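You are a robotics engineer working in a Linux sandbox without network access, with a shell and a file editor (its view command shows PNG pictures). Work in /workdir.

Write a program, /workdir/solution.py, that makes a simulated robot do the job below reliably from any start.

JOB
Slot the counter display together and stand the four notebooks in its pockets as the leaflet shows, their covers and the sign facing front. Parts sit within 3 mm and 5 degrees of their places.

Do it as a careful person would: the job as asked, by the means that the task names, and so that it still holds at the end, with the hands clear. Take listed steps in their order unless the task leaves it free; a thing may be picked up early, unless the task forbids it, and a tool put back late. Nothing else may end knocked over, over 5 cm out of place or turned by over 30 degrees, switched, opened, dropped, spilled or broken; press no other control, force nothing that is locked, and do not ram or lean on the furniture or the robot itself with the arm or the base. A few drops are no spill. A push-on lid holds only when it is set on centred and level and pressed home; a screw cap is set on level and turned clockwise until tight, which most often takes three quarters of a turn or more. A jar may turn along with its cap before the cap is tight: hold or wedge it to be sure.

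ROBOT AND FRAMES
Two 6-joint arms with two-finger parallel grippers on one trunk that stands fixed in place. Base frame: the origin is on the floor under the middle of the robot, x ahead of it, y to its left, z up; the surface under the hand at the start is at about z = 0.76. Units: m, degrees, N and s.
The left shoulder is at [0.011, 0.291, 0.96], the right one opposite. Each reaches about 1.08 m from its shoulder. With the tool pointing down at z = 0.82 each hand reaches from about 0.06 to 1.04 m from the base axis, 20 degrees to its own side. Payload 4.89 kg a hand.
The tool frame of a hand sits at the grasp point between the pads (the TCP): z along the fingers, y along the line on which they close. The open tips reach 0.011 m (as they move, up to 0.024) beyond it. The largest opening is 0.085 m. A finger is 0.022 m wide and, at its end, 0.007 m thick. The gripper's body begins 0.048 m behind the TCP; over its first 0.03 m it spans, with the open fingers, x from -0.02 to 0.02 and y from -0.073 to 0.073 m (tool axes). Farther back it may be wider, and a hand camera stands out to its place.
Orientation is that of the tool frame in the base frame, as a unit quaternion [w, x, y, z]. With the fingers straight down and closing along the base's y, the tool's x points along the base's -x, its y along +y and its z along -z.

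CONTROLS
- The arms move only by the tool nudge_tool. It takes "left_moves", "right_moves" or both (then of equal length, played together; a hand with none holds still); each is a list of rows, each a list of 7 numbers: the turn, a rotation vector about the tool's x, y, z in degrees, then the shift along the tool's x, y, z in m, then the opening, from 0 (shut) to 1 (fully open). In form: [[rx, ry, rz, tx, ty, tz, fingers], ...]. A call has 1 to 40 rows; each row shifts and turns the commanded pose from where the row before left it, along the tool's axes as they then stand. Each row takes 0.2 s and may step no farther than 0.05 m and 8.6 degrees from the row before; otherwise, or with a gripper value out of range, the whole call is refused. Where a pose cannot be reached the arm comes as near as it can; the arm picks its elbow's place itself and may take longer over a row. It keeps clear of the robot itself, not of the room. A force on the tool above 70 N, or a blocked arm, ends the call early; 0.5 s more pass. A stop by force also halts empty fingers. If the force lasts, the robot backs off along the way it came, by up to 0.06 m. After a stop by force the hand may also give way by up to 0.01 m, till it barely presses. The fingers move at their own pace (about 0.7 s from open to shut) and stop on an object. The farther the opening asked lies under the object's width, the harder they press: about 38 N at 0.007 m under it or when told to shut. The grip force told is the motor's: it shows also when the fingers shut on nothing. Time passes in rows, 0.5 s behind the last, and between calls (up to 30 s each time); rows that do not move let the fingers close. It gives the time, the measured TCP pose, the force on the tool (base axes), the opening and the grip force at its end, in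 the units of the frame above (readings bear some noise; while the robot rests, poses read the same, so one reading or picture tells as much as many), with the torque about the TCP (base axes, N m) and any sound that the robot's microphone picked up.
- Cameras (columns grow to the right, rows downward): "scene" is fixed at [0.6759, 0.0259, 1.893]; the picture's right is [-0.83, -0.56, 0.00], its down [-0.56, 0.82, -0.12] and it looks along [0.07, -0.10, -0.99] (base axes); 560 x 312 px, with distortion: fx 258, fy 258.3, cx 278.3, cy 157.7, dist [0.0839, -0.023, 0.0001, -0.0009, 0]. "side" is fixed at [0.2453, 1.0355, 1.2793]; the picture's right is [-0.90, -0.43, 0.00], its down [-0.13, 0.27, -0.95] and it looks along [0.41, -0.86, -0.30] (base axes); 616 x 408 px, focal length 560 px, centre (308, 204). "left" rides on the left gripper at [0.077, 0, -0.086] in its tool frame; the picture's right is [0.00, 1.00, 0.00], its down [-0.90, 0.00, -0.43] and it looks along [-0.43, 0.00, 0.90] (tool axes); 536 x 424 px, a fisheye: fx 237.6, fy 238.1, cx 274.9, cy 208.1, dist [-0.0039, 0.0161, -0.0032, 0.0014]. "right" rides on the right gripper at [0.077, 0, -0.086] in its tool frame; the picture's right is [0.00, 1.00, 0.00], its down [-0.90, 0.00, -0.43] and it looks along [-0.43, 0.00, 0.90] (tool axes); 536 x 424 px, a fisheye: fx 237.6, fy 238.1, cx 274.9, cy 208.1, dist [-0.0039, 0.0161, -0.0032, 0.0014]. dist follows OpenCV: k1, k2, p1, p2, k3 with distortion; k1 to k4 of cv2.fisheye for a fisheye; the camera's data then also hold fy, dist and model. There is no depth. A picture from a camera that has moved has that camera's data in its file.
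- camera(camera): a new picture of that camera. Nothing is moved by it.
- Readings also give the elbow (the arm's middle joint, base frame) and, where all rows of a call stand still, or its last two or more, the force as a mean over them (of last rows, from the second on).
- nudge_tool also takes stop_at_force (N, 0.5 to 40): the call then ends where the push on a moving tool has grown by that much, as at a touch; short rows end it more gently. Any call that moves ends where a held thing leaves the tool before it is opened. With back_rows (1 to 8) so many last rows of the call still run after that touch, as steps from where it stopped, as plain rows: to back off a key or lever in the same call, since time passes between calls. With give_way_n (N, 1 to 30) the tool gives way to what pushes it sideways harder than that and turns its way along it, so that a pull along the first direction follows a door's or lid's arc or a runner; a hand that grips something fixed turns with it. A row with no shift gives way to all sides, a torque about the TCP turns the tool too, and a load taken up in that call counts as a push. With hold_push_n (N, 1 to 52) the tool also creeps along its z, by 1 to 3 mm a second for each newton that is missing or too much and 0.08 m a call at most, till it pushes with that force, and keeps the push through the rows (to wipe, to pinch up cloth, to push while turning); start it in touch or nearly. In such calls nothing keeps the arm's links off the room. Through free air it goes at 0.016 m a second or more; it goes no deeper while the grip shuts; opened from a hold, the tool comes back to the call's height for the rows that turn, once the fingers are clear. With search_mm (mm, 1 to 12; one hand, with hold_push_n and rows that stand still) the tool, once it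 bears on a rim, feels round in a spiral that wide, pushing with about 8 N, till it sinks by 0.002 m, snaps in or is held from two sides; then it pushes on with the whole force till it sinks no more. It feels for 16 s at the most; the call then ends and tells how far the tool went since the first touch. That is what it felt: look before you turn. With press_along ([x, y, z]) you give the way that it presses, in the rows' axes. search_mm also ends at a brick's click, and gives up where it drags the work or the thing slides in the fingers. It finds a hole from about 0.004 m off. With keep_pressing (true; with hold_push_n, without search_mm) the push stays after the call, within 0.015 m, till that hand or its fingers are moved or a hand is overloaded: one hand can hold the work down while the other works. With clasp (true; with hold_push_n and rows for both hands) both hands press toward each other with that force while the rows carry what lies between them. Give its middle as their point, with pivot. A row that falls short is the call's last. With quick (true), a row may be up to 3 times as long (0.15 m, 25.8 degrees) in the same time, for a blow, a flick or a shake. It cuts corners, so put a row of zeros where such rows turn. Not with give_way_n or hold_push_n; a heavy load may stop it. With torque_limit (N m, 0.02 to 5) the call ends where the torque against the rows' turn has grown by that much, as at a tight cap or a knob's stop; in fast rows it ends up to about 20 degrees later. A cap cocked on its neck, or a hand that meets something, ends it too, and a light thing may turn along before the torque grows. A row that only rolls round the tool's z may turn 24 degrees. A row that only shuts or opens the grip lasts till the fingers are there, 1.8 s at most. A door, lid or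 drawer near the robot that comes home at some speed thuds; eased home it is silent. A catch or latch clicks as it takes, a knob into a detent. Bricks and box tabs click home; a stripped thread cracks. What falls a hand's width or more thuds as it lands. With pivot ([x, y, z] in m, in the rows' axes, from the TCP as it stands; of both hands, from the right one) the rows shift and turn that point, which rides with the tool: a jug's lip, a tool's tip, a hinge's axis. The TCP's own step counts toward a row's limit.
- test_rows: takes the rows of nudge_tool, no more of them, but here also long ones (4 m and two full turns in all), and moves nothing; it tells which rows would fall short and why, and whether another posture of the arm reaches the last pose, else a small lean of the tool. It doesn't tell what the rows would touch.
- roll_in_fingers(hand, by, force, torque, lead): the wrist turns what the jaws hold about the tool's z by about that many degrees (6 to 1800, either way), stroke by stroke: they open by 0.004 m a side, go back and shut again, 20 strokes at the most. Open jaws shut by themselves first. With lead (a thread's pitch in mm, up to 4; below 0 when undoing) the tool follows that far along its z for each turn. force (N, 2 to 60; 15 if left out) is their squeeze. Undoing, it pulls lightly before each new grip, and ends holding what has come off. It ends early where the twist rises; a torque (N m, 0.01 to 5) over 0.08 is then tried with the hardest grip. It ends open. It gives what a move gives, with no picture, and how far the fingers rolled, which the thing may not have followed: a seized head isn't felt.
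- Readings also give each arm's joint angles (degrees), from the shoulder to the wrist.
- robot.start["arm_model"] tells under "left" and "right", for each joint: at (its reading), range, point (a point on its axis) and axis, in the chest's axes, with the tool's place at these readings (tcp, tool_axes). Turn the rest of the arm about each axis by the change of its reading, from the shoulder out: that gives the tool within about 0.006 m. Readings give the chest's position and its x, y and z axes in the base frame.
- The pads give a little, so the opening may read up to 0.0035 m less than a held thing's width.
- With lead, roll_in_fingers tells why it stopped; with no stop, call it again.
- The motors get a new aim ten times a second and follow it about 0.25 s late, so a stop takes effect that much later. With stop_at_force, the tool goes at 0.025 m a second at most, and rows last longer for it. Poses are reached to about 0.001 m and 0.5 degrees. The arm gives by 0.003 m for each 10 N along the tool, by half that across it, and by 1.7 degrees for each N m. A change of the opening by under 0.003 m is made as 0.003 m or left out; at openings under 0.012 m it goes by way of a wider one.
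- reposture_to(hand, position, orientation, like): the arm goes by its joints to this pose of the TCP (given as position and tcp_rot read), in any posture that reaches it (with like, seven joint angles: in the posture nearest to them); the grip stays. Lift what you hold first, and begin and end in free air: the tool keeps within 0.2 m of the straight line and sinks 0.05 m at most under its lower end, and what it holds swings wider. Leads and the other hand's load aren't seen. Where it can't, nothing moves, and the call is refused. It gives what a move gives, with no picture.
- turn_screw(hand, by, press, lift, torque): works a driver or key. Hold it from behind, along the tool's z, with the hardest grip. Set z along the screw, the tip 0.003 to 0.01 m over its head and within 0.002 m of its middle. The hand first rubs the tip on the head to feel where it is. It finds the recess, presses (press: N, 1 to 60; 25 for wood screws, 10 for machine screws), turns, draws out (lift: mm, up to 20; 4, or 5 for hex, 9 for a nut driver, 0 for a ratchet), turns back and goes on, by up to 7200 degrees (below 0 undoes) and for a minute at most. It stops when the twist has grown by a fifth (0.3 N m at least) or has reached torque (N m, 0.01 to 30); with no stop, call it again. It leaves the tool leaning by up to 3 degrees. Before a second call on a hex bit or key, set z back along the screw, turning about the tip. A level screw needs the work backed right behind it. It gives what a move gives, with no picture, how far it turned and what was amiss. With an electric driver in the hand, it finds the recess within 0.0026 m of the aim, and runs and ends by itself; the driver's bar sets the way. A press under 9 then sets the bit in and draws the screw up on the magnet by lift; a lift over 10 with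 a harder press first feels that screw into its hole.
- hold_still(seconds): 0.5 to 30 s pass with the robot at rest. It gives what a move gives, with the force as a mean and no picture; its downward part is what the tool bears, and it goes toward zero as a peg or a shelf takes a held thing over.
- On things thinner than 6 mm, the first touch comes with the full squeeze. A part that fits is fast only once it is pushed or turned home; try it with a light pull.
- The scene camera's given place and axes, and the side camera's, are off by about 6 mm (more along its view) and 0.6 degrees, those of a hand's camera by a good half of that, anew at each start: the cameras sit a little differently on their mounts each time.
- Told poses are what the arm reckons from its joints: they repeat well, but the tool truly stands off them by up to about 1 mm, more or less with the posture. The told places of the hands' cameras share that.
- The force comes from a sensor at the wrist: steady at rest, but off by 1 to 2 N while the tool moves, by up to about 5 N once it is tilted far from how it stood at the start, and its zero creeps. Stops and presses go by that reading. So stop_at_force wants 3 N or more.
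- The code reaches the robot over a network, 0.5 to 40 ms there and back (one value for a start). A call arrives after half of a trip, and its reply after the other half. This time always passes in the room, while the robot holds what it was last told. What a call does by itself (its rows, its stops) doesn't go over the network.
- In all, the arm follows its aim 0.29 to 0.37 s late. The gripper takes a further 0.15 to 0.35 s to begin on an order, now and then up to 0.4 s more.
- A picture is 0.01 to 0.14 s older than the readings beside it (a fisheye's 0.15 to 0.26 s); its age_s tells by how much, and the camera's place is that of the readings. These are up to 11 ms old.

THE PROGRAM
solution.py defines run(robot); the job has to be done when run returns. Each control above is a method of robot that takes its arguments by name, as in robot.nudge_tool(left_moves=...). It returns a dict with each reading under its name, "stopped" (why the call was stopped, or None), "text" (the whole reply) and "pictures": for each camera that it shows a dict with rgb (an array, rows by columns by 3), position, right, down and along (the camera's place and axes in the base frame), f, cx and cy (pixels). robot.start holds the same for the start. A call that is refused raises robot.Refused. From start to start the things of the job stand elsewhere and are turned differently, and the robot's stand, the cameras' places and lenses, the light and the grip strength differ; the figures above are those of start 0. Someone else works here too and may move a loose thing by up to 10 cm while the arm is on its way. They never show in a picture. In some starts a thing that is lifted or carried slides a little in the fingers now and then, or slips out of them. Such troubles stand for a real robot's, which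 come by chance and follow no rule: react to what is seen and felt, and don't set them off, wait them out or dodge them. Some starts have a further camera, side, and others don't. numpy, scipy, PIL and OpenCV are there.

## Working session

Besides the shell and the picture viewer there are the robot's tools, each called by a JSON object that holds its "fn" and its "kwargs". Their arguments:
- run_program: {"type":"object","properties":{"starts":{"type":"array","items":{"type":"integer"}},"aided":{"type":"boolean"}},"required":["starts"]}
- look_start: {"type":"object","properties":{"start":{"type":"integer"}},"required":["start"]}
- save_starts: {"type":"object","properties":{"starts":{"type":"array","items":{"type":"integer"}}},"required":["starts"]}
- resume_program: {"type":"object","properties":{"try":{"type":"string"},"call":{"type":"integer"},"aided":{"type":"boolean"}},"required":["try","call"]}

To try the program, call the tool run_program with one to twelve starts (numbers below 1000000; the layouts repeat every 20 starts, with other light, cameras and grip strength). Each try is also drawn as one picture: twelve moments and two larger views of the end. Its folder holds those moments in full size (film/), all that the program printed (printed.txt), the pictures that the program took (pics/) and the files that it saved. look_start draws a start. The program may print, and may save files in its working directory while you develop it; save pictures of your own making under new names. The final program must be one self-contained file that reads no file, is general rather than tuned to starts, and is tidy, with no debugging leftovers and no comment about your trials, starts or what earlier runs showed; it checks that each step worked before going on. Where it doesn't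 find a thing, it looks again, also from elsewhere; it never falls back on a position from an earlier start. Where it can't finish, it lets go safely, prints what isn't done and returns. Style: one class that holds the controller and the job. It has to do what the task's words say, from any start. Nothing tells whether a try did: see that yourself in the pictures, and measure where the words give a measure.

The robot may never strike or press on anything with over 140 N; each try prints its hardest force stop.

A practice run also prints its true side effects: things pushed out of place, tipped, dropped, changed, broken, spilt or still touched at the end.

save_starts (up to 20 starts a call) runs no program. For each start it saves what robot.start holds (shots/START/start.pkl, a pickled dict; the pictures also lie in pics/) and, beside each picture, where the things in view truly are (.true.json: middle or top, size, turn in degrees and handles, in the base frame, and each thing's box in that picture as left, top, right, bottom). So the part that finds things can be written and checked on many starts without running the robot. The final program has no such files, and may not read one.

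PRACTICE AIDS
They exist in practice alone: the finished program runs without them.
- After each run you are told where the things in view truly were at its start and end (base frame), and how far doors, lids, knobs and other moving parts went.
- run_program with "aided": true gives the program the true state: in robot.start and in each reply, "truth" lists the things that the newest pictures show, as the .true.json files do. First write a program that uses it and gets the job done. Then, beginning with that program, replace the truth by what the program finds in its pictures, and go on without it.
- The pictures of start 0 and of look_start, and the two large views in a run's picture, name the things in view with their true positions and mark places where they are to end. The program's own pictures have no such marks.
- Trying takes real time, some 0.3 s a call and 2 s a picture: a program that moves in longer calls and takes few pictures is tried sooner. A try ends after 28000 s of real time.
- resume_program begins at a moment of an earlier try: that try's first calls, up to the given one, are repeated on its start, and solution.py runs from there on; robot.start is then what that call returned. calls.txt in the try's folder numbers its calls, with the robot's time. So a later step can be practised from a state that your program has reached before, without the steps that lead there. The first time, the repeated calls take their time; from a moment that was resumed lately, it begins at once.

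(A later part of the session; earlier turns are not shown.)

```bash
cd /workdir && cat src/d_ctl.py | sed -n 1,330p
```

```text
# ---------------------------------------------------------------- the controller and the job

CAMERA_AIM = unit(np.array([-0.3, 0.0, 0.95]))
LEAST_ROOM = 8.4 * MM
POOR_MATCH = 0.3
FAIR_MATCH = 0.45
GOOD_MATCH = 0.55
DETOUR_COST = 0.6
HAND_OVER_COST = 5
ATTEMPTS = 6
SAG = 0.025
LIFT = 0.11
TIPPED = 78
HEAVIEST_PART = 2.8
IN_PLANE = np.array([1, 0, 1, 0, 1, 0])
AIM_GAINS = np.repeat((0.6, 0.3), 3)
PARKED = {hand: shift(0.45, 0.36 * SIDE[hand], 1.12) @ DOWN for hand in HANDS}
STEEP_LOOKS = (("right", 0, 15), ("right", 80, -15), ("left", -80, -15), ("left", 0, -25))
LOW_LOOKS = (("right", 45, -35), ("right", 120, -35), ("left", -120, -35), ("left", -45, -35))
NoWay = LookupError


class DisplayBuilder:
    """Drives both arms and builds the display. A step that fails raises RuntimeError."""

    def __init__(self, robot):
        self.robot = robot
        self.reading = robot.start
        self.troubles = (RuntimeError, NoWay, robot.Refused)
        chest = frame(robot.start["chest position"], np.array(robot.start["chest axes"]).T)
        self.arms = {hand: arm_geometry(robot.start["arm_model"][hand], chest) for hand in HANDS}
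        self.aim = {hand: self.tool(hand) for hand in HANDS}
        self.opening = {hand: FULL_GAP for hand in HANDS}
        self.held = {hand: None for hand in HANDS}
        self.mounts = {hand: Record(pose=np.eye(4), on=None) for hand in HANDS}
        self.cameras = {hand: inverse(self.tool(hand)) @ camera_pose(robot.start["pictures"][hand])
                        for hand in HANDS}
        self.poor_views, self.drags = [], []
        self.chance = np.random.default_rng(0)
        self.table = TABLE
        self.bodies = []
        self.build_kit()

    def build_kit(self):
        """The base, the racks, and the parts with their seats in the racks and in the display.

        A seat has the part's pose in it, the height at which the part enters it, the play that
        the part has there, and whether its mouth has to be felt for. A snug seat also has the
        part's corners to press on: one for any hand, or one for the left and one for the right."""
        def body(name, shape, **more):
            return Record(name=name, shape=shape, on=None, pose=np.eye(4), support=0.0, **more)

        def seat(on, pose, mouth, play, narrow=False, corners=()):
            return Record(on=on, pose=pose, mouth=mouth * MM, hover=(mouth + 20) * MM + SAG, play=play,
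                          narrow=narrow,
                          corners=[Record(place=shift(x * MM, 0, z * MM), outward=way) for x, z, way in corners])

        def rack(name, heading, half_width, half_length, height, rows, half_gap):
            made = body(name, rack_shape(half_width, half_length, height, rows, half_gap), heading=heading)
            made.seats = [seat(made, shift(0, y * MM, RACK_FLOOR * MM), height - RACK_FLOOR,
                               spread((1.5, 0.3, 0.2), (1.2, 0.1, 0.2)), narrow=True) for y in rows]
            return made

        def part(name, shape, start, home):
            made = body(name, shape, seat=start, home=home, faces=face_grasps(shape), edges=edge_grasps(shape),
                        middle=frame((shape.low + shape.high) / 2), thickness=2 * shape.high[1],
                        colour=shape.colours[-1], done=False)
            made.on, made.pose = start.on, start.pose
            return made

        self.base = base = body("base", base_shape(), heading=0)
        self.leaflet = body("leaflet", leaflet_shape(), heading=0)
        self.racks = [rack("panel rack", -90, 85, 99, 30, (-75, -25, 25, 75), 2.5),
                      rack("notebook rack", -90, 50, 99, 43, (-75, -25, 25, 75), 4),
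                      rack("cheek rack", 0, 33, 64, 26, (-40, 0, 40), 2.5)]
        panel_seats, notebook_seats, cheek_seats = (made.seats for made in self.racks)
        cheek, across, close = cheek_shape(), turn("z", -90), spread(0.3, (0.7, 0.2, 0.2))
        cheeks = [part(name + " cheek", cheek, start,
                       seat(base, shift(0, y * MM, (BASE_TOP - TAB) * MM), TAB, close, narrow=True,
                            corners=[(14.4, 96, -1)]))
                  for name, start, y in zip(("left", "middle", "right"), cheek_seats[::-1], CHEEK_PLACES)]
        panels = [part(name, panel_shape(name), start,
                       seat(base, shift(CHEEK_SLOTS[name][0] * MM, 0, BASE_TOP * MM) @ across, mouth, close,
                            corners=[(112 * way, PANEL_HEIGHTS[name], way) for way in (-1, 1)]))
                  for name, start, mouth in zip(PANEL_HEIGHTS, panel_seats, (47, 59, 71, 80))]
        notebooks = {colour: part(colour + " notebook", notebook_shape(colour), start,
                                  seat(base, frame(np.array(POCKETS[colour]) * MM) @ across, mouth,
                                       spread((1.5, 1.5, 0.3), (2, 0.3, 1))))
                     for colour, start, mouth in zip(("green", "purple", "red", "orange"), notebook_seats,
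                                                     (80, 75, 80, 75))}
        self.panels, self.notebooks = panels[:3], [notebooks[colour] for colour in POCKETS]
        self.parts = cheeks + self.panels + self.notebooks + panels[3:]

    # ------------------------------------------------------------ readings

    def tool(self, hand):
        axes = Rotation.from_quat(np.roll(self.reading[hand + "_tcp_rot"], -1)).as_matrix()
        return frame(self.reading[hand + "_position"], axes)

    def joints(self, hand):
        return np.array(self.reading[hand + "_joint angles"])[self.arms[hand].used] * DEG

    def gap(self, hand):
        return float(np.clip(self.reading[hand + "_finger_gap"], 0, FULL_GAP))

    def force(self, hand):
        return np.array(self.reading[hand + "_ft_force"])

    def besides(self, part):
        return [body for body in self.bodies if body is not part]

    def missing(self):
        """The parts that have left the fingers and have not been found again."""
        return [part for part in self.parts if all(part is not body for body in self.bodies)]

    def holding(self):
        return next((hand for hand in HANDS if self.held[hand]), None)

    def robot_balls(self, hand, tool=None, gap=None):
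        """Balls of an arm and its hand, as they stand or with the tool at another pose."""
        arm = self.arms[hand]
        joints = self.joints(hand)[None] if tool is None else solve_joints(arm, tool[None])[0]
        tool = self.tool(hand) if tool is None else tool
        balls = gripper_balls(round(self.gap(hand), 3) if gap is None else gap)
        return np.concatenate([placed(tool, balls), forward(arm, joints)[1][0]])

    def in_the_way(self, hand, tool, gap):
        """The balls of the robot that may hide things from a hand's camera."""
        own = gripper_balls(round(gap, 3))
        own = placed(tool, own[own[:, 0] < 0.05])
        return np.concatenate([own + (0, 0, 0, MM), self.robot_balls(OTHER[hand]) + (0, 0, 0, 2 * MM)])

    def look(self, hand):
        picture = self.robot.camera(camera=hand)["pictures"][hand]
        return make_view(picture, self.mounts[hand], self.in_the_way(hand, self.tool(hand), self.gap(hand)))

    def imagine(self, hand, tool):
        """The view, without a picture, that an open hand would have from a pose."""
        return Record(lens=self.robot.start["pictures"][hand], told=tool @ self.cameras[hand],
                      mount=self.mounts[hand], slack=np.eye(4), balls=self.in_the_way(hand, tool, FULL_GAP))

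    # ------------------------------------------------------------ motion

    def rows(self, hand, poses):
        """Rows that take a hand through poses. Shifts count in tenths of a mm; the rest is carried on."""
        rows, reached, opening = [], self.aim[hand], min(1.0, self.opening[hand] / FULL_GAP)
        for pose in poses:
            step = to_step(inverse(reached) @ pose)
            step[:3] = step[:3].round(4)
            reached = reached @ to_pose(step)
            rows.append([float(value) for value in (*step[3:] / DEG, *step[:3], opening)])
        return rows

    def follow(self, hand, goal, at_rest):
        """Keep track of the robot's commanded pose, from which rows count, and of the held part."""
        stopped, tool = self.reading["stopped"], self.tool(hand)
        if stopped and "row's line" in stopped:
            way = unit(goal[:3, 3] - self.aim[hand][:3, 3])
            goal = frame(goal[:3, 3] + way * (way @ (tool - goal)[:3, 3]), goal[:3, :3])
        elif stopped:
            goal = tool
        elif at_rest:
            error = to_step(inverse(goal) @ tool)
            goal = goal @ to_pose(error * np.where(np.abs(error) > spread(2, 0.8), 1, AIM_GAINS))
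        self.aim[hand] = goal
        if self.held[hand]:
            self.held[hand].part.pose = tool @ self.held[hand].pose

    def send(self, paths, **options):
        """Move each hand through its poses, one row each; give the reason if the robot stopped early."""
        count = max(map(len, paths.values()))
        for first in range(0, count, 40):
            pieces = {hand: poses[first:first + 40] for hand, poses in paths.items()}
            moves = {hand + "_moves": self.rows(hand, poses) for hand, poses in pieces.items()}
            self.reading = self.robot.nudge_tool(**moves, **options)
            for hand, poses in pieces.items():
                self.follow(hand, poses[-1], first + 40 >= count)
            if self.reading["stopped"]:
                break
        return self.reading["stopped"]

    def lines(self, goals, step=0.02, rest=2, **options):
        """Move each hand straight to its goal."""
        distance, angle = np.max([apart(self.aim[hand], goal) for hand, goal in goals.items()], 0)
        count = int(np.ceil(max(distance / step, angle / 5, 1e-6)))
        shares = np.minimum(1, np.arange(1, count + rest + 1) / count)
        return self.send({hand: [between(self.aim[hand], goal, share) for share in shares]
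                          for hand, goal in goals.items()}, **options)

    def line(self, hand, goal, step=0.02, rest=2, **options):
        return self.lines({hand: goal}, step, rest, **options)

    def set_fingers(self, hand, opening):
        if abs(opening - self.opening[hand]) > MM:
            self.opening[hand] = opening
            self.send({hand: [self.aim[hand]] * 3})

    def clearances(self, hand, joints, gap, other, ignore=None):
        """For each set of joint angles, the distances from an arm to each body, the table, and the
        other arm's balls. A load counts too, with room to sag, unless it is the body to ignore.
        A missing part is given a wide berth, as it may still stand where it came down."""
        tools, links = forward(self.arms[hand], joints)
        balls, hold = [placed(tools, gripper_balls(gap)), links], self.held[hand]
        if hold and hold.part is not ignore:
            load, ignore = placed(tools @ hold.pose, plate_balls(hold.part.shape, 2 * MM)), hold.part
            balls += [load, load[:, ::2] - (0, 0, SAG, 0)]
        balls = np.concatenate(balls, 1)
        return np.stack([body_clearance(balls, body) for body in self.besides(ignore)]
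                        + [body_clearance(balls, part, 0.1) - 0.04 for part in self.missing()]
                        + [(balls[..., 2] - balls[..., 3]).min(1) - self.table, ball_clearance(balls, other) / 2], 1)

    def route(self, hand, goal, gap):
        """Joint angles of the corners of a free way from where the hand is to the goal.

        The way keeps a margin from everything, which may shrink toward an end that is tight."""
        arm, other = self.arms[hand], self.robot_balls(OTHER[hand])
        poses = np.array([self.aim[hand], goal])
        ends = solve_joints(arm, poses)[0]
        at_ends = self.clearances(hand, ends, gap, other)
        at_ends -= 0.2 * np.abs(at_ends) + MM

        def free(joints):
            away = cdist(forward(arm, joints)[0][:, :3, 3], poses[:, :3, 3])
            needed = np.minimum(0.02, (at_ends + 0.08 * away[..., None]).min(1))
            return np.all(self.clearances(hand, joints, gap, other) >= needed, 1)

        def free_between(first, last):
            line = np.linspace(first, last, 2 + int(np.linalg.norm((first - last) * LEVERS) / 0.008))
            return free(line[len(line) // 8::4]).all() and free(line).all()

        def samples(count=60, chance=self.chance):
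            for size in (0.5, 0.8, 1, 0.3) * 4:
                share = np.clip(chance.uniform(-0.5, 1.5, (count, 1)), 0, 1)
                tools = forward(arm, ends[0] + share * (ends[1] - ends[0]))[0]
                ways = chance.normal((-0.04, 0, 0.1), (0.1, 0.14, 0.07), (count, 3))
                tools[:, :3, 3] += size * ways * (chance.random((count, 3)) < (0.5, 0.5, 0.9))
                turns = size * chance.normal(0, 0.3, (count, 3)) * (chance.random((count, 1)) < 0.3)
                joints, ease = solve_joints(arm, tools @ to_pose(np.c_[0 * turns, turns]))
                yield from joints[(ease > 8) & free(joints)]

        way = list(ends) if free_between(*ends) else find_way(*ends, samples(), free_between)
        if way is None:
            raise NoWay(f"the {hand} hand finds no free way")
        return way

    def travel(self, hand, goal, opening=None, **options):
        """Move round obstacles to a pose, slowing at the corners.

        The fingers open on the way, but they close only at its end."""
        opening = self.opening[hand] if opening is None else opening
        pace = 0.025 if self.held[hand] else 0.036
        if self.missing():
            options["stop_at_force"] = 12
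        for _ in range(3):
            distance, angle = apart(self.aim[hand], goal)
            if distance < 0.5 * MM and angle < 0.2:
                break
            corners = self.route(hand, goal, round(max(self.gap(hand), opening), 3))
            poses = []
            for first, last in zip(corners, corners[1:]):
                fine = forward(self.arms[hand], np.linspace(first, last, 9))[0]
                distance, angle = np.max(list(map(apart, fine[:-1], fine[1:])), 0) * 8
                count = int(max(distance / pace, angle / 6)) + 4
                speeds = np.minimum(3, np.minimum(np.arange(count) + 0.5, count - 0.5 - np.arange(count)))
                shares = np.cumsum(speeds)[:, None] / speeds.sum()
                poses += list(forward(self.arms[hand], first + shares * (last - first))[0])
            self.opening[hand] = max(opening, self.opening[hand])
            stopped = self.send({hand: poses + [goal] * 3}, **options)
            self.check_hold(hand)
            if stopped:
                raise RuntimeError(f"the {hand} hand was stopped on its way: {stopped}")
        if apart(self.aim[hand], goal)[0] > 5 * MM:
            raise NoWay(f"the {hand} hand does not reach its goal")
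        self.set_fingers(hand, opening)

    def park(self, hand):
        """Take a hand aside; if it is boxed in, the other one makes room first."""
        try:
            self.travel(hand, PARKED[hand])
        except NoWay:
            self.travel(OTHER[hand], PARKED[OTHER[hand]])
            self.travel(hand, PARKED[hand])

    def bears_on(self, hand, width):
        """Whether the shut fingers stand as far apart as a thing of that width keeps them."""
        return abs(self.gap(hand) - width) < (2.5 if width < 0.01 else 4.5) * MM

    def check_hold(self, hand):
        hold = self.held[hand]
        if hold and self.gap(hand) < hold.width and not self.bears_on(hand, hold.width):
            self.held[hand] = None
            self.bodies = self.besides(hold.part)
            raise RuntimeError(f"the {hold.part.name} left the fingers")

    # ------------------------------------------------------------ looking

    def viewpoints(self, hand, target, cost, others):
        """Free tool poses whose camera looks at the target, the cheapest first.

        cost is given the tool poses, the directions from the target to the camera, and the
        camera's distances. Places near a view that has just proved poor come late."""
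        yaw, lean, side, distance = lattice(around(120, 15), np.arange(-60, 31, 10), around(45, 15),
                                            (0.19, 0.23, 0.28, 0.34)).T
        axes = Rotation.from_euler("ZYX", np.c_[yaw, lean, side], degrees=True).as_matrix()
        tools = np.tile(np.eye(4), (len(axes), 1, 1))
        tools[:, :3, :3] = axes @ DOWN[:3, :3]
        outward = -tools[:, :3, :3] @ CAMERA_AIM
        eyes = target + outward * distance[:, None]
        tools[:, :3, 3] = eyes - tools[:, :3, :3] @ self.cameras[hand][:3, 3]
        joints, ease = solve_joints(self.arms[hand], tools)
        costs = (cost(tools, outward, distance) + np.maximum(0, 30 - ease) / 60
                 + np.maximum(0, 65 * DEG - joints[:, 3]))
        for view in self.poor_views:
            costs += np.linalg.norm(eyes - view.told[:3, 3], axis=1) < 0.08
        for index in np.argsort(costs):
            if ease[index] > 15 and self.clearances(hand, joints[index][None], FULL_GAP, others).min() > 0.025:
                yield tools[index]

    def go_to_first(self, hand, poses):
        """Go, with open fingers, to the first of the poses that the hand finds a way to."""
        for pose in islice(poses, 6):
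            try:
                return self.travel(hand, pose, FULL_GAP)
            except NoWay:
                continue
            except RuntimeError:
                self.poor_views.append(self.imagine(hand, pose))
                raise
```

```bash
cd /workdir && cat src/d_ctl.py | sed -n 330,625p; cat lg.sh
```

```text
                raise
        raise NoWay(f"the {hand} hand finds no place to look from")

    def look_at(self, hand, target, wish, distance):
        """Take a picture of a point, with the tool turned about as wished."""
        def cost(tools, _, distances):
            return turned(tools, wish) + 4 * np.abs(distances - distance)

        self.go_to_first(hand, self.viewpoints(hand, target, cost, self.robot_balls(OTHER[hand])))
        return self.look(hand)

    def find(self, views, body, near=None):
        """Search the table for the base or a rack with its parts; give how well it matches."""
        members = family(body, self.bodies)
        others = [other for other in self.bodies if all(other is not member for member in members)]
        spots = lattice(np.arange(0.45, 1.11, 0.015), np.arange(-0.7, 0.71, 0.015))
        if near is not None:
            spots = spots[np.linalg.norm(spots - near[:2], axis=1) < 0.2]
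        for other in others:
            probes = np.insert(spots, 2, TABLE + 4 * MM, 1)
            local = carry(inverse(other.pose), probes)
            spots = spots[np.min([solid_distance(block, local) for block in other.shape.solids], 0) > 0.015]
        points = np.concatenate([carry(inverse(body.pose) @ m.pose, m.shape.skin[:, 0]) for m in members])
        colours = np.concatenate([m.shape.colours for m in members])
        pick = np.nonzero(~np.isin(colours, ("white", "any")) & (points[:, 2] > 10 * MM))[0]
        pick = np.random.default_rng(0).permutation(pick)[:120]
        poses = np.tile(turn("z", body.heading), (len(spots), 1, 1))
        poses[:, :3, 3] = np.insert(spots, 2, TABLE, 1)
        rough = sum(look_up(view, view.tints, [view.names.index(c) for c in colours[pick]],
                            points[pick], poses).mean(1) for view in views)
        trials = []
        count, yaws = (10, around(28, 4)) if body is self.leaflet else (3, around(60, 12))
        for _ in range(count):
            centre = spots[rough.argmax()]
            rough = np.where(np.linalg.norm(spots - centre, axis=1) < 0.08, -1, rough)
            for yaw in yaws:
                relocate(body, shift(*centre, self.table) @ turn("z", body.heading + yaw), self.bodies)
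                steps = lattice(around(0.048, 0.008), around(0.048, 0.008), [0], [0], [0], [0])
                trials.append((search(views, body, self.bodies, steps, coarse=True), body.pose))
        results = []
        for _, pose in sorted(trials, key=lambda trial: -trial[0])[:5]:
            relocate(body, pose, self.bodies)
            self.shuffle(views, body, 0.012, 9, coarse=True)
            results.append((self.shuffle(views, body, 0.004, 3), body.pose))
        score, pose = max(results, key=lambda result: result[0])
        relocate(body, pose, self.bodies)
        return score

    def shuffle(self, views, body, reach, angle, coarse=False):
        """Search about the present place of a thing that stands on the table."""
        steps = lattice(around(reach, reach / 3), around(reach, reach / 3), [0], [0], [0],
                        around(angle, angle / 3) * DEG)
        return search(views, body, self.bodies, steps, coarse=coarse)

    def freedoms(self, body):
        """How far a thing on the table, and each part in it, may be from where it is expected."""
        heading = np.arctan2(body.pose[1, 0], body.pose[0, 0]) / DEG
        level = shift(*body.pose[:2, 3], self.table) @ turn("z", heading)
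        return ([(body, spread((5, 5, 1), (0.15, 0.15, 3)), level)]
                + [(part, part.seat.play, part.seat.pose) for part in family(body, self.bodies)[1:]])

    def match(self, views, members):
        return agreement(views, members, self.bodies, STILL).mean()

    def fit(self, views, holder, free, reaches):
        """Fit a holder and its parts to the edges; a part that does not fit may be leaning."""
        members = family(holder, self.bodies)
        refine(views, members, self.bodies, free, reaches)
        doubtful = [part for part in members[1:] if part.support < 0.5 and part.shape.high[2] > 0.1]
        for part in doubtful:
            part.pose = holder.pose @ part.seat.pose
            search(views, part, self.bodies, leans(3 * part.seat.play[3] / DEG), shift(z=0.01))
        if doubtful:
            refine(views, members, self.bodies, free, reaches)

    def locate(self, views, body):
        """Bring the place of the base or a rack up to date; tell whether the views show it."""
        members = family(body, self.bodies)
        before = [member.pose for member in members]
        for effort in range(3):
            if effort == 1:
                self.shuffle(views, body, 0.012, 6, coarse=True)
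            elif effort == 2:
                self.find(views, body, near=body.pose[:3, 3])
            self.shuffle(views, body, 0.003, 0.9)
            self.fit(views, body, self.freedoms(body), (3, 2, 1.5, 1.5))
            if self.match(views, members) > GOOD_MATCH:
                return True
            for member, pose in zip(members, before):
                member.pose = pose
        return False

    def survey(self):
        """Find the base and the racks from above, from further places if need be."""
        for hand in HANDS:
            start = self.aim[hand]
            self.line(hand, frame(np.r_[start[:2, 3], max(1.15, start[2, 3])], start[:3, :3]), 0.03, 0)
        missing = [self.base] + self.racks
        for x, y, lean in ((0.58, 0.24, -10), (0.65, 0.4, 0), (0.5, 0.15, -20)):
            for hand in HANDS:
                self.line(hand, shift(x, y * SIDE[hand], 1.15) @ turn("y", lean) @ DOWN, 0.03, 4)
            views = [self.look(hand) for hand in HANDS]
            for body in list(missing):
                members = family(body, self.parts)
                self.bodies += members
                if self.find(views, body) > FAIR_MATCH:
                    missing = [other for other in missing if other is not body]
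                else:
                    del self.bodies[-len(members):]
            if not missing:
                return views
        raise RuntimeError("not found: " + ", ".join(body.name for body in missing))

    def calibrate(self, hand):
        """Work out how the camera sits on the hand from several views of the base."""
        base, mount, views = self.base, self.mounts[hand], []
        side = SIDE[hand]
        for yaw, lean, tilt in ((0, 0, 0), (0, -35, 0), (-70 * side, -10, 0), (-20 * side, 0, -30 * side),
                                (0, 10, 20 * side), (60 * side, 0, 0)):
            wish = turn("z", yaw) @ turn("y", lean) @ turn("x", tilt) @ DOWN
            views.append(self.look_at(hand, carry(base.pose, (0, 0, BASE_TOP * MM)), wish, 0.22))
        self.shuffle(views, base, 0.009, 2, coarse=True)
        level = frame(np.r_[base.pose[:2, 3], TABLE], base.pose[:3, :3])
        free = [(mount, spread(4, 0.4), np.eye(4)), (base, spread((10, 10, 2), (0.1, 0.1, 2)), level)]
        refine(views, [base], self.bodies, free, (8, 6, 4, 3))
        free += [(view, spread(0.3, 0.05), np.eye(4)) for view in views]
        refine(views, [base], self.bodies, free, (2, 1.5, 1.5))
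        if base.support < 0.5:
            mount.pose = np.eye(4)
            self.find(views[-1:], base, near=base.pose[:3, 3])
            raise RuntimeError(f"the {hand} camera does not see the base clearly")
        self.table = base.pose[2, 3]
        self.park(hand)
        return views

    def fit_stray(self, views, part, play, reaches=(3, 2, 1.5, 1.5), scales=()):
        """Fit a part that is in no seat to the edges, after searches at the scales; give its match."""
        for scale in scales:
            search(views, part, self.bodies, jitter(self.chance, scale * play, 300), part.middle, scale > 0.3)
        refine(views, [part], self.bodies, [(part, play, part.pose)], reaches)
        return self.match(views, [part])

    def least_room(self, part):
        """The least distance from a part to the table and the other things."""
        balls = placed(part.pose, plate_balls(part.shape, 0))
        return min([balls[:, 2].min() - self.table] + [body_clearance(balls, body) for body in self.besides(part)])

    def likelihood(self, views, part):
        """How well a fallen part matches the views, covers what has its colour, and rests on something."""
        others, skin = self.besides(part), part.shape.skin[::1 + len(part.shape.skin) // 200, 0]
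        afloat = np.clip(abs(self.least_room(part)) - 3 * MM, 0, 0.02)
        return (self.match(views, [part]) - 15 * afloat - 120 * crossing(part, others)
                + 0.3 * evidence(views, part, others, carry(part.pose, skin)).mean())

    def shows(self, views, part):
        return agreement(views, [part], self.bodies, STILL).min() > FAIR_MATCH and part.support > FAIR_MATCH

    def rockings(self, views, part, pose, axis):
        """The poses that match best when a plate is rocked about one of its axes and moved across it."""
        steps, results = np.zeros((221, 6)), []
        steps[:, [1, 2 if axis == "x" else 0]] = lattice(around(0.032, 0.004), around(0.024, 0.004))
        for angle in around(72, 6):
            part.pose = pose @ part.middle @ turn(axis, angle) @ inverse(part.middle)
            results.append((search(views, part, self.bodies, steps, part.middle, coarse=True), part.pose))
        return [pose for _, pose in sorted(results, key=lambda result: -result[0])[:3]]

    def spot_under(self, part):
        return np.r_[(part.pose @ part.middle)[:2, 3], self.table]

    def hunt(self, views, part, spot):
        """Search near a spot for a fallen part, which may lie in any way.

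        Tells whether it shows, and gives the spot where it is or is likeliest to be."""
        before, results, self.bodies = part.pose, [], self.besides(part)
        candidates = [*likely_poses(views, part, self.bodies, spot), *outlined_poses(views, part, spot)]
        self.bodies.append(part)

        def consider(pose, play, scales, favour=0.0):
            part.pose = pose
            self.fit_stray(views, part, play, scales=scales)
            score = self.likelihood(views, part) + 0.25 * self.shows(views, part) + favour
            results.append(Record(score=score, pose=part.pose, play=play))
            results.sort(key=lambda result: -result.score)

        for pose, play in candidates:
            consider(pose, play, (1, 0.7, 0.5, 0.3), 0.03 * (play is FLAT_PLAY))
        fall = carry(before, part.shape.skin[:, 0])[:, 2].min() - self.table
        consider(shift(z=-fall) @ before, FREE_PLAY, (3, 2, 1, 0.5, 0.3))
        for seat in (part.seat, part.home):
            consider(seat.on.pose @ seat.pose, FREE_PLAY, (0.5, 0.3))
            part.pose = seat.on.pose @ seat.pose @ shift(z=0.04)
            search(views, part, self.bodies, slides(55, 40, 5, 32, 4), part.middle, coarse=True)
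            slid = part.pose
            consider(slid, FREE_PLAY, (0.5, 0.3))
            consider(slid, np.where(IN_PLANE, FREE_PLAY, seat.play), (0.5, 0.3), 0.05)
            consider(seat.on.pose @ seat.pose, 2 * seat.play, (), 0.07)
        leaders = [next(result.pose for result in results if result.play is play) for play in (FREE_PLAY, FLAT_PLAY)]
        for leader, axis in product(leaders, "xz") if results[0].score < 1.25 else ():
            for pose in self.rockings(views, part, leader, axis):
                consider(pose, FREE_PLAY, (0.5, 0.3))
        best, flipped, outline = results[0], [], part.shape.edges[:, 0]
        centre = frame((outline.min(0) + outline.max(0)) / 2)
        for flip in (np.eye(4), turn("x", 180), turn("y", 180), turn("z", 180)):
            part.pose = best.pose @ centre @ flip @ inverse(centre)
            score = self.fit_stray(views, part, best.play, (4, 3, 2, 1.5)) + print_match(views, part, self.bodies)
            flipped.append((score - apart(before, part.pose)[1] / 3000, part.pose))
        part.pose, part.play = max(flipped, key=lambda result: result[0])[1], best.play
        self.fit_stray(views, part, part.play, (1.5,))
        likelihood, lead = self.likelihood(views, part), self.spot_under(part)
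        if self.shows(views, part) and likelihood > 0.25:
            return True, lead
        part.pose, self.bodies = before, self.besides(part)
        return False, lead if likelihood > 0.45 else spot

    def sight(self, views, part):
        """Bring the place of a part that is in no seat up to date; tell whether the views show it."""
        before, play = part.pose, np.maximum(part.play, spread(1, 0.3))
        for scales in ((), (1, 0.7, 0.5, 0.3), (3, 2, 1.5, 1, 0.7, 0.5, 0.3)):
            match = self.fit_stray(views, part, play, (4, 3, 2, 1.5), scales)
            sunk = self.table - carry(part.pose, part.shape.skin[:, 0])[:, 2].min()
            if match > GOOD_MATCH and part.support > 0.5 and sunk < 3.5 * MM:
                return True
            part.pose = before
        return False

    # ------------------------------------------------------------ choosing a grasp

    def stand_off(self, part, grasp):
        """The tool pose, in the part's frame, from which the open fingers slide onto it."""
        skin = carry(inverse(grasp), part.shape.skin[:, 0])
        depth = 0.024 - skin[np.abs(skin[:, 0]) < 0.016, 2].min(initial=0.024)
        return grasp @ shift(z=-depth - 0.012)

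    def sweep(self, part, pose, grasp, rise):
        """Tool poses on the way onto a part at a pose, and up with it."""
        tool, stand_off = pose @ grasp, pose @ self.stand_off(part, grasp)
        return np.array([between(tool, stand_off, share) for share in (0, 0.25, 0.5, 1)]
                        + [shift(z=rise * share) @ tool for share in (0.3, 0.6, 1)])

    def choose_grasp(self, part, grasps, places, hands=HANDS, beside=NOWHERE, fits=None):
        """The hand and the grasp that serve best at all places, each a pose of the part and a rise.

        beside has balls, in the part's frame, that the hand has to keep off; fits is a further test."""
        poses, gap = grasps.poses, grasps.opening
        stations = [station for pose, rise in places for station in (pose, shift(z=rise) @ pose)]
        from_above = np.all([(pose @ poses)[:, 2, 2] < 0.05 for pose, _ in places], 0)
        costs = []
        for hand in hands if len(poses) else ():
            solved = [solve_joints(self.arms[hand], station @ poses) for station in stations]
            ease = np.min([ease for _, ease in solved], 0)
            roll = np.max([np.abs(joints[:, 5]) for joints, _ in solved], 0)
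            cost = grasps.costs + np.maximum(0, 35 - ease) / 25 + 0.03 * roll ** 2
            cost += 0.2 * (SIDE[hand] * (stations[0][1, 3] - stations[-1][1, 3]) < 0)
            costs += list(np.where((ease > 10) & from_above, cost, np.inf))
        order = np.argsort(costs)[:np.isfinite(costs).sum()]
        best = Record(cost=np.inf, hand=None)
        for first in range(0, len(order), 100):
            batch = order[first:first + 100]
            if costs[batch[0]] > best.cost:
                break
            local = placed(poses[batch % len(poses)], gripper_balls(gap))
            room = np.full(len(batch), 8 * MM)
            for pose, _ in places:
                balls = np.concatenate([carry(pose, local[..., :3]), local[..., 3:]], -1)
                room = np.minimum(room, (balls[..., 2] - balls[..., 3]).min(1) - self.table)
                for body in self.besides(part):
                    if np.linalg.norm(body.pose[:2, 3] - pose[:2, 3]) < 0.45:
                        room = np.minimum(room, body_clearance(balls, body, 8 * MM))
            free = room > 3 * MM
            if free.any():
                room[free] = np.minimum(room[free], ball_clearance(local[free], beside, 0.016) / 2)
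            for index, least in zip(batch, room):
                if least > 3 * MM and costs[index] + 60 * (8 * MM - least) < best.cost:
                    hand, grasp = hands[index // len(poses)], poses[index % len(poses)]
                    tools = np.concatenate([self.sweep(part, pose, grasp, rise) for pose, rise in places])
                    joints, ease = solve_joints(self.arms[hand], tools)
                    least = min(least, self.clearances(hand, joints, gap, NOWHERE, part).min())
                    cost = costs[index] + 60 * (8 * MM - least)
                    if least > 3 * MM and ease.min() > 10 and cost < best.cost and (not fits or fits(hand, grasp)):
                        best = Record(cost=cost, hand=hand, grasp=grasp, kind=grasps, final=False)
        return best

    def plan_grasp(self, part, seat, pose=None, **limits):
        """The hand and the grasp that serve best where the part is and, if any does, in the seat too."""
        start = (part.pose if pose is None else pose, part.seat.hover if part.on else LIFT)
        plan = self.choose_grasp(part, part.faces, [start, (seat.on.pose @ seat.pose, seat.hover)], **limits)
        if plan.hand:
            plan.final = True
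        else:
            plan = self.choose_grasp(part, part.faces, [start], **limits)
            plan.cost += HAND_OVER_COST
        return plan
#!/bin/bash
# lg.sh RUN FROM TO [pattern]: log lines between two calls
awk -v a=$2 -v b=$3 '{n=substr($0,2,4)+0} n>=a && n<=b' /workdir/runs/$1/log.txt | grep -E "${4:-.}" | sed -E 's/ +/ /g; s/\[ /[/g; s/ \]/]/g' | cut -c1-${W:-230}
```

```bash
cd /workdir && cat runs/083_start314/printed.txt | tail -30; ls runs/083_start314 | head -100; grep -n -E "trying|left the|Giving" runs/083_start314/log.txt | cut -c1-200
```

```text
the left cheek left the fingers; trying again
the middle cheek does not show in the fingers; trying again
the middle cheek does not show in the fingers; trying again
the middle cheek does not show in the fingers; trying again
the middle cheek does not show in the fingers; trying again
the middle cheek does not show in the fingers; trying again
Giving up: the middle cheek does not show in the fingers.
Not in place: middle cheek, right cheek, low panel, medium panel, tall panel, green notebook, red notebook, purple notebook, orange notebook, sign
calls.txt
case_001_find.pkl
case_002_find.pkl
case_003_find.pkl
case_004_find.pkl
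case_005_calibrate.pkl
case_006_calibrate.pkl
case_007_locate.pkl
case_008_locate.pkl
case_009_locate.pkl
case_010_find.pkl
case_011_locate.pkl
case_012_locate.pkl
case_013_locate.pkl
case_014_locate.pkl
case_015_locate.pkl
case_016_locate.pkl
case_017_trace.pkl
case_018_locate.pkl
case_019_locate.pkl
case_020_locate.pkl
case_021_trace.pkl
case_022_sight.pkl
case_023_sight.pkl
case_024_sight.pkl
case_025_hold.pkl
case_026_hold.pkl
case_027_pushed.pkl
case_028_locate.pkl
case_029_seated.pkl
case_030_locate.pkl
case_031_locate.pkl
case_032_hold.pkl
case_033_hold.pkl
case_034_hold.pkl
case_035_hold.pkl
case_036_hold.pkl
case_037_hold.pkl
case_038_hold.pkl
film
film.png
log.txt
pics
printed.txt
solution.py
start.pkl
state_036.pkl
state_045.pkl
state_055.pkl
state_065.pkl
state_075.pkl
state_112.pkl
state_127.pkl
state_132.pkl
state_138.pkl
state_143.pkl
state_148.pkl
state_end.pkl
view_001.pkl
view_002.pkl
view_003.pkl
view_004.pkl
view_005.pkl
view_006.pkl
view_007.pkl
view_008.pkl
view_009.pkl
view_010.pkl
view_011.pkl
view_012.pkl
view_013.pkl
view_014.pkl
view_015.pkl
view_016.pkl
view_017.pkl
view_018.pkl
view_019.pkl
view_020.pkl
view_021.pkl
view_022.pkl
view_023.pkl
view_024.pkl
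view_025.pkl
view_026.pkl
view_027.pkl
view_028.pkl
view_029.pkl
view_030.pkl
view_031.pkl
view_032.pkl
view_033.pkl
view_034.pkl
view_035.pkl
view_036.pkl
view_037.pkl
view_038.pkl
view_039.pkl
view_040.pkl
view_041.pkl
view_042.pkl
16:[ 45  113s]   send right 18 {} err [1.2  0.08 1.54] [ 0.02  0.04 -0.05] F [-0.6 -1.  -1.4] gap 0.0 stopped in row 16 (right hand): the held thing left the tool; the commanded pose is now the measur
17:[ 45  113s] !!! FAIL RuntimeError('the left cheek left the fingers')
```

```bash
cd /workdir && cat src/z_dbg.py; cat t_v.py; cat dl.py; cat t_h6.py
```

```text
# ================================================================ DEBUG APPENDIX (not in the final program)
import os, pickle, sys, time, traceback
np.set_printoptions(precision=2, suppress=True, linewidth=200)
LOG = []


def all_bodies(J):
    return [J.base] + J.racks + J.parts + [J.leaflet]


def all_seats(J):
    return [s for r in J.racks for s in r.seats] + [p.home for p in J.parts]


def dump_state(J):
    B, S = all_bodies(J), all_seats(J)
    idx = lambda L, x: next((i for i, y in enumerate(L) if y is x), None)
    return dict(bodies=[dict(pose=b.pose.copy(), on=idx(B, b.on), seat=idx(S, getattr(b, 'seat', None)), done=getattr(b, 'done', None), flat=getattr(b, 'play', None) is FLAT_PLAY) for b in B],
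                used=[idx(B, b) for b in J.bodies], table=J.table, aim=dict(J.aim), opening=dict(J.opening),
                held={h: v and dict(vars(v), part=idx(B, v.part)) for h, v in J.held.items()},
                mounts={h: m.pose.copy() for h, m in J.mounts.items()},
                reading={k: v for k, v in J.reading.items() if k not in ('pictures', 'truth')})


def load_state(J, d):
    B, S = all_bodies(J), all_seats(J)
    for b, e in zip(B, d['bodies']):
        b.pose, b.on = e['pose'].copy(), None if e['on'] is None else B[e['on']]
        if e['done'] is not None:
            b.seat, b.done = None if e['seat'] is None else S[e['seat']], e['done']
            b.play = FLAT_PLAY if e.get('flat') else FREE_PLAY
    J.bodies = [B[i] for i in d['used']]
    J.table, J.aim, J.opening, J.reading = d['table'], dict(d['aim']), dict(d['opening']), d['reading']
    J.held = {h: v and Record(**dict(v, part=B[v['part']])) for h, v in d['held'].items()}
    for h in HANDS:
        J.mounts[h].pose = d['mounts'][h].copy()


def yaw_of(pose):
    return np.degrees(np.arctan2(pose[1, 0], pose[0, 0]))


def mmdeg(pose):
    s = to_step(pose)
    return '%s %s' % (s[:3] / MM, s[3:] / DEG)


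class Spy:
    def __init__(self, robot):
        self.robot, self.start, self.Refused, self.n, self.truth, self.t = robot, robot.start, robot.Refused, 0, None, 0
        self.known = {}

    def __getattr__(self, name):
        def call(**k):
            r = getattr(self.robot, name)(**k)
            self.n += 1
            self.t = r.get('time', self.t)
            if r.get('truth'):
                self.truth = r['truth']
                for t in self.truth:
                    if 'holder' in t['name'] or 'base' in t['name']:
                        old = self.known.get(t['name'], t)
                        if np.linalg.norm(np.subtract(t['centre'], old['centre'])) > 0.0035 or abs(t['yaw'] - old['yaw']) > 1.5:
                            LOG.append('[%3d %4.0fs] ### MOVED %s %s %s -> %s %s' % (self.n, self.t, t['name'], old['centre'], old['yaw'], t['centre'], t['yaw']))
                    self.known[t['name']] = t
            return r
        return call


class Debug(DisplayBuilder):
    depth, npic, ncase = 0, 0, 0

    def log(self, *a):
        line = '[%3d %4.0fs] ' % (self.robot.n, self.robot.t) + ' '.join(map(str, a))
        LOG.append(line)
        if '!!!!' in line or 'LOST' in line or 'Traceback' in line:
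            print(line[:330], flush=True)

    def case(self, kind, state, **more):
        if hasattr(self, "run_dir"):
            return
        self.ncase += 1
        pickle.dump(dict(kind=kind, before=state, after=dump_state(self), **more), open('case_%03d_%s.pkl' % (self.ncase, kind), 'wb'))

    def look(self, hand):
        view = super().look(hand)
        self.npic += 1
        view.index = self.npic
        lens = dict(view.lens, rgb=cv2.imencode('.png', view.lens['rgb'])[1])
        pickle.dump(dict(lens=lens, hand=hand, balls=view.balls, truth=self.robot.truth), open('view_%03d.pkl' % self.npic, 'wb'))
        return view

    def send(self, paths, **options):
        r = super().send(paths, **options)
        self.watch(paths)
        for hand, poses in paths.items():
            e = inverse(poses[-1]) @ self.tool(hand)
            d, a = apart(poses[-1], self.tool(hand))
            lines = [l for l in self.reading['text'].split('\n') if l.split(':')[0] not in self.reading and l.strip()]
            if getattr(self, 'tipping', None) and len(paths) == 2:
                self.log('  arc', hand, self.force(hand), (r or '')[:50], self.tool(hand)[:3, 3] / MM, self.where(self.tipping))
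            elif (r and not (options.get('stop_at_force') and 'changed by' in r and (self.held[hand] or not self.opening[hand]))) or (not r and (d > 2.5 * MM or a > 0.8)) or lines:
                self.log('  send', hand, len(poses), {k: v for k, v in options.items() if k != 'press_along'}, 'err', mmdeg(e), 'F', self.force(hand), 'gap %.1f' % (self.gap(hand) / MM), (r or '')[:110], [l[:200] for l in lines if not r or r not in l])
        return r

    def watch(self, paths):
        seen = self.__dict__.setdefault('seen', {})
        for t in self.robot.truth or []:
            if 'display notebook' in t['name']:
                part = next(p for p in self.parts if p.name.split()[0] == t['name'].split()[0])
                old = seen.get(t['name'])
                if old and (np.linalg.norm(np.subtract(t['centre'], old['centre'])) > 0.0025 or abs(t.get('tilt', 0) - old.get('tilt', 0)) > 1.5) and part.on:
                    room = {h: body_clearance(self.robot_balls(h), part, 0.3) / MM for h in HANDS}
                    self.log('### NUDGED', part.name, old['centre'], old.get('tilt'), '->', t['centre'], t.get('tilt'), list(paths), 'room %.0f %.0f' % tuple(room.values()))
                    old = None
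                seen[t['name']] = (old or t) if part.on else None

    def versus(self, body):
        if not self.robot.truth:
            return ''
        key = body.name.replace('rack', 'holder').split()
        c = carry(body.pose, (body.shape.low + body.shape.high) / 2)
        T = [t for t in self.robot.truth if key[-1] in t['name'] and (key[0] in t['name'] or key[-1] == 'cheek') and ('holder' in t['name']) == ('holder' in key)]
        if not T:
            return ''
        t = min(T, key=lambda t: np.linalg.norm(c - t['centre']))
        return 'vs truth %s yaw %.1f tilt %s' % ((c - t['centre']) / MM, (yaw_of(body.pose) - t['yaw'] + 45) % 90 - 45, t.get('tilt'))

    def find(self, views, body, near=None):
        s = dump_state(self)
        r = super().find(views, body, near)
        self.case('find', s, views=[v.index for v in views], body=body.name, near=near)
        self.log('find', body.name, 'score %.2f' % r, body.pose[:3, 3] / MM, '%.1f' % yaw_of(body.pose), self.versus(body), 'case', self.ncase)
        return r

    def locate(self, views, body):
        s, p = dump_state(self), body.pose
        r = super().locate(views, body)
        self.case('locate', s, views=[v.index for v in views], body=body.name)
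        m = family(body, self.bodies)
        self.log('locate', body.name, r, 'agree', agreement(views, m, self.bodies, np.eye(4)[None])[:, 0], 'sup', np.array([b.support for b in m]), 'moved', mmdeg(inverse(p) @ body.pose), self.versus(body), 'case', self.ncase)
        return r

    def calibrate(self, hand):
        s, n = dump_state(self), self.npic
        try:
            return super().calibrate(hand)
        finally:
            self.case('calibrate', s, views=list(range(n + 1, self.npic + 1)), hand=hand)
            self.log('calibrate', hand, mmdeg(self.mounts[hand].pose), 'base', self.base.pose[:3, 3] / MM, 'sup %.2f' % self.base.support, self.versus(self.base), 'case', self.ncase)

    def measure_hold(self, hand, seat):
        s, n, hold = dump_state(self), self.npic, self.held[hand]
        p, b = hold.pose, seat.on.pose
        try:
            super().measure_hold(hand, seat)
        finally:
            self.case('hold', s, views=list(range(n + 1, self.npic + 1)), hand=hand, seat=[i for i, x in enumerate(all_seats(self)) if x is seat][0])
            part = hold.part
            self.log('hold', part.name, 'vs seat', mmdeg(inverse(seat.on.pose @ seat.pose) @ part.pose), '| in hand', mmdeg(inverse(p) @ hold.pose), '| holder', mmdeg(inverse(b) @ seat.on.pose), 'sup %.2f %.2f' % (part.support, seat.on.support), 'case', self.ncase)

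    def fit_hold(self, views, hand, holder, stages):
        s, hold = dump_state(self), self.held[hand]
        p, b = hold.pose, holder.pose
        r = super().fit_hold(views, hand, holder, stages)
        if stages is PUSHED_BACK:
            self.case('pushed', s, views=[v.index for v in views], hand=hand)
            part = hold.part
            self.log('pushed' if r else '!!! pushed UNSEEN', part.name, 'vs seat', mmdeg(inverse(holder.pose @ part.home.pose) @ part.pose), '| in hand', mmdeg(inverse(p) @ hold.pose), '| holder', mmdeg(inverse(b) @ holder.pose), 'sup %.2f' % part.support, self.versus(part), 'case', self.ncase)
        return r

    def set_right(self, hand, seat):
        r = super().set_right(hand, seat)
        if r:
            self.log('!!! set_right', self.held[hand].part.name, self.force(hand))
        return r

    def shut_empty(self, hand):
        n = self.robot.n
        super().shut_empty(hand)
        if self.robot.n > n + 1:
            self.log('!!! shut_empty retried')

    def lower(self, hand, seat, level, force):
        f, part = self.force(hand), self.held[hand].part
        super().lower(hand, seat, level, force)
        self.log('lower', '%.0f' % force, 'vs seat', mmdeg(inverse(seat.on.pose @ seat.pose) @ part.pose), 'dF', self.force(hand) - f)

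    def pressing_way(self, hand, part, corner, rise):
        w = super().pressing_way(hand, part, corner, rise)
        joints, ease = solve_joints(self.arms[hand], w)
        self.log('way', hand, part.name, 'z', w[2][:3, 2], 'y', w[2][:3, 1], 'tip', carry(inverse(self.base.pose) @ w[2], (0, 0, finger_tip(0))) / MM, 'room', self.clearances(hand, joints, 0.0, self.robot_balls(OTHER[hand]), part).min(1) / MM)
        return w

    def draw_out(self, hand, seat):
        f = self.held[hand].unloaded
        super().draw_out(hand, seat)
        self.log('draw_out', bool(self.held[hand]), 'dF', self.force(hand) - f)

    def straighten(self, part):
        line = (part.name, mmdeg(inverse(part.seat.on.pose @ part.seat.pose) @ part.pose), self.versus(part))
        r = super().straighten(part)
        self.log('!!! straightened' if r else 'left alone', *line)
        return r

    def press(self, tools, force):
        r = super().press(tools, force)
        self.log('press', force / MM, r / MM, *['%s %.1f d %s F %s' % (h, (inverse(t) @ self.tool(h))[2, 3] / t[2, 2] / MM, (self.tool(h) - t)[:2, 3] / MM, self.force(h)) for h, t in tools.items()], (self.reading['stopped'] or '')[:34])
        return r

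    def seated(self, views, part):
        s = dump_state(self)
        r = super().seated(views, part)
        self.case('seated', s, views=[v.index for v in views], body=part.name)
        self.log('seated', part.name, r, mmdeg(inverse(part.seat.on.pose @ part.seat.pose) @ part.pose), 'sup %.2f' % part.support, self.versus(part), 'case', self.ncase)
        return r

    def finals(self, word):
        self.robot.camera(camera='scene')
        T = self.robot.truth or []
        T = T + [t for k, t in self.robot.known.items() if all(u['name'] != k for u in T)]
        B = [t for t in T if t['name'] == 'display base']
        for p in self.parts if B else []:
            home = shift(*B[0]['centre'][:2], TABLE) @ turn('z', B[0]['yaw'] + 90) @ p.home.pose
            c = carry(home, (p.shape.low + p.shape.high) / 2)
            t = min(T, key=lambda t: np.linalg.norm(c - t['centre']) + (p.name.split()[-1] not in t['name']))
            self.log(word, p.name, (t['centre'] - c) / MM, 'tilt', t.get('tilt'), t['foot_top_z'])

    def settle(self):
        pickle.dump(dump_state(self), open('state_%03d.pkl' % self.robot.n, 'wb'))
        self.log('=== SETTLE')
        self.finals('before')
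        super().settle()

    def plan_detour(self, part):
        return super().plan_detour(part) if part.on else Record(mover=None)

    def get_past(self, hand, seat):
        r = super().get_past(hand, seat)
        self.log('!!! get_past', r)
        return r

    def grip(self, part, plan):
        hand = plan.hand
        try:
            super().grip(part, plan)
        except RuntimeError:
            self.log('missed gap %.1f' % (self.gap(hand) / MM))
            raise
        g = self.held[hand].grasp
        self.log('grip', hand, 'x %d z %d lean %d flip %d' % (g[0, 3] / MM, (g[2, 3] - part.shape.high[2]) / MM, round(np.degrees(np.arctan2(g[0, 2], -g[2, 2]))), g[1, 1] < 0), 'gap %.1f force %s' % (self.gap(hand) / MM, self.reading[hand + '_grasp_force']), 'final', plan.final)

    def hunt(self, views, part, spot):
        s = dump_state(self)
        r = super().hunt(views, part, spot)
        self.case('trace', s, views=[v.index for v in views], body=part.name, spot=spot)
        pickle.dump(dump_state(self), open('state_%03d.pkl' % self.robot.n, 'wb'))
        self.log('!!! hunt', part.name, r[0], 'lead %.0f' % (np.linalg.norm(r[1] - spot) / MM), 'at', (part.pose @ part.middle)[:3, 3] / MM, 'normal', part.pose[:3, 1], 'up', part.pose[:3, 2], 'sup %.2f' % part.support, self.versus(part), 'case', self.ncase)
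        return r

    def sight(self, views, part):
        s, p = dump_state(self), part.pose @ part.middle
        r = super().sight(views, part)
        if True:
            self.case('sight', s, views=[v.index for v in views], body=part.name)
            self.log('sight', r, part.name, mmdeg(inverse(p) @ part.pose @ part.middle), 'match %.2f sup %.2f' % (self.match(views, [part]), part.support), self.versus(part), 'case', self.ncase)
        return r

    def tip_up(self, part, plan):
        self.log('!!! tip_up', plan.hand, 'along', plan.tipping.hinge[:3, 0], 'cost %.2f' % plan.cost, 'final', plan.grip.final, 'stop z', plan.stop[0][:3, 2], 'y', plan.stop[0][:3, 1], 'push z', plan.push[0][:3, 2], 'y', plan.push[0][:3, 1])
        self.tipping = part
        try:
            super().tip_up(part, plan)
        finally:
            self.tipping = None

    def where(self, part):
        key = part.name.split()
        T = [t for t in self.robot.truth or [] if key[-1] in t['name'] and (key[0] in t['name'] or key[-1] == 'cheek') and 'holder' not in t['name']]
        t = T and min(T, key=lambda t: np.linalg.norm((part.pose @ part.middle)[:3, 3] - t['centre']))
        return t and (t['centre'], t.get('tilt'), t['yaw'], t['foot_top_z'])

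    def touch_down(self, hand, tool, clear):
        super().touch_down(hand, tool, clear)
        self.log('touch_down', hand, (self.tool(hand) - tool)[:3, 3] / MM, self.force(hand))

    def take(self, part, plan):
        self.log('take', plan.hand, 'edges' if plan.kind.sink else 'faces', 'F', self.force('left'), self.force('right'))
        super().take(part, plan)

    def drag(self, plan, *further):
        self.log('!!! drag', plan.hand, plan.start[:3, 3] / MM, plan.start[:3, 2], plan.start[:3, 1], plan.step / MM, plan.press)
        super().drag(plan, *further)

    def hand_over(self, giver, seat):
        pickle.dump(dump_state(self), open('state_%03d.pkl' % self.robot.n, 'wb'))
        self.log('!!! hand_over from', giver)
        super().hand_over(giver, seat)

    def move(self, part, seat):
        pickle.dump(dump_state(self), open('state_%03d.pkl' % self.robot.n, 'wb'))
        plan = self.plan_grasp(part, seat)
        g = getattr(plan, 'grasp', np.eye(4))
        self.log('=== MOVE', part.name, 'to', seat.on.name, getattr(plan, 'hand', None), 'x %d z %d lean %d flip %d cost %.2f' % (g[0, 3] / MM, (g[2, 3] - part.shape.high[2]) / MM, round(np.degrees(np.arctan2(g[0, 2], -g[2, 2]))), g[1, 1] < 0, plan.cost))
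        try:
            return super().move(part, seat)
        except Exception as e:
            self.log('!!! FAIL', repr(e))
            raise


def guarded(J):
    try:
        J.work()
    except Exception:
        J.log(traceback.format_exc())
    pickle.dump(dump_state(J), open('state_end.pkl', 'wb'))
    try:
        J.finals('final')
    except Exception:
        print(traceback.format_exc())
    J.log('END')
    sys.stdout.flush()
    open('log.txt', 'w').write('\n'.join(LOG) + '\n')


def run(robot):
    pickle.dump({k: v for k, v in robot.start.items()}, open('start.pkl', 'wb'))
    guarded(Debug(Spy(robot)))


def resumed(robot, run, state):
    start = pickle.load(open('/workdir/runs/%s/start.pkl' % run, 'rb'))
    spy = Spy(robot)
    spy.start = start
    J = Debug(spy)
    pickle.dump(start, open('start.pkl', 'wb'))
    d = pickle.load(open('/workdir/runs/%s/%s' % (run, state), 'rb'))
    load_state(J, d.get('after', d))
    if state.startswith('state_') and state[6:9].isdigit():
        spy.n = int(state[6:9])
    return J
from dl import *
ims=[]
for a in sys.argv[1:]:
    run,c=a.split(':'); d=pickle.load(open(glob.glob('runs/%s/case_%03d_*.pkl'%(run,int(c)))[0],'rb'))
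    ims.append(np.hstack([cv2.imdecode(pickle.load(open('runs/%s/view_%03d.pkl'%(run,i),'rb'))['lens']['rgb'],1)[...,::-1] for i in d['views']]))
cv2.imwrite('v/show.png',cv2.resize(np.vstack(ims),None,fx=.85,fy=.85,interpolation=cv2.INTER_AREA))
import sys, pickle, glob, numpy as np, cv2, importlib.util
spec = importlib.util.spec_from_file_location('sol', '/workdir/solution.py'); S = importlib.util.module_from_spec(spec); spec.loader.exec_module(S)
def load(prefix, state='state_end.pkl'):
    run = sorted(glob.glob('/workdir/runs/%s' % prefix) or glob.glob('/workdir/runs/%s*' % prefix))[-1]
    class R: pass
    r = R(); r.start = pickle.load(open(run + '/start.pkl', 'rb')); r.Refused = KeyError; r.n = r.t = 0; r.truth = None
    J = S.Debug(r); J.run_dir = run
    d = pickle.load(open(run + '/' + state, 'rb'))
    S.load_state(J, d.get('before', d))
    return J, d
def view(J, index):
    d = pickle.load(open('%s/view_%03d.pkl' % (J.run_dir, index), 'rb'))
    lens = dict(d['lens'], rgb=cv2.imdecode(d['lens']['rgb'], 1))
    v = S.make_view(lens, J.mounts[d['hand']], d['balls']); v.truth = d['truth']; v.index = index
    return v
from dl import *
def mosaic(ims, n):
    while len(ims) % n: ims.append(ims[0]*0)
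    return np.vstack([np.hstack(ims[i:i+n]) for i in range(0, len(ims), n)])
ims=[]
for a in sys.argv[1:]:
    run,c=a.split(':'); J,d=load(run,'case_%03d_trace.pkl'%int(c)); part=[p for p in J.parts if p.name==d['body']][0]
    J.bodies=J.besides(part); V=[view(J,i) for i in d['views']]
    while (fall := J.least_room(part)) > 0.002: part.pose = S.shift(z=-fall) @ part.pose
    ok,_=S.DisplayBuilder.hunt(J,V,part,np.r_[d['spot'][:2],J.table]); J.robot.truth=sum([v.truth or [] for v in V],[])
    print(a,ok,(part.pose@part.middle)[:3,3]*1000,'n',part.pose[:3,1],'up',part.pose[:3,2],'sup %.2f'%part.support,J.versus(part))
    if ok:
        best=part.pose
        for flip in (np.eye(4), S.turn("x", 180), S.turn("y", 180), S.turn("z", 180)):
            part.pose=best@part.middle@flip@S.inverse(part.middle)
            print('   %.3f %.3f'%(J.fit_stray(V,part,part.play,(4,3,2,1.5)),S.print_match(V,part,J.bodies)))
        part.pose=best
    for v in V:
        im=v.lens['rgb'][...,::-1].copy()
        for p in S.seen_edges(v,part,J.bodies)[1]: cv2.circle(im,tuple(np.round(p).astype(int)),0,(0,255,255),-1)
        ims.append(im)
cv2.imwrite(sys.argv[0][:0]+'v/show%s.png'%('' if len(sys.argv)>2 else '1'),cv2.resize(mosaic(ims,4),None,fx=0.8,fy=0.8,interpolation=cv2.INTER_AREA))
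```

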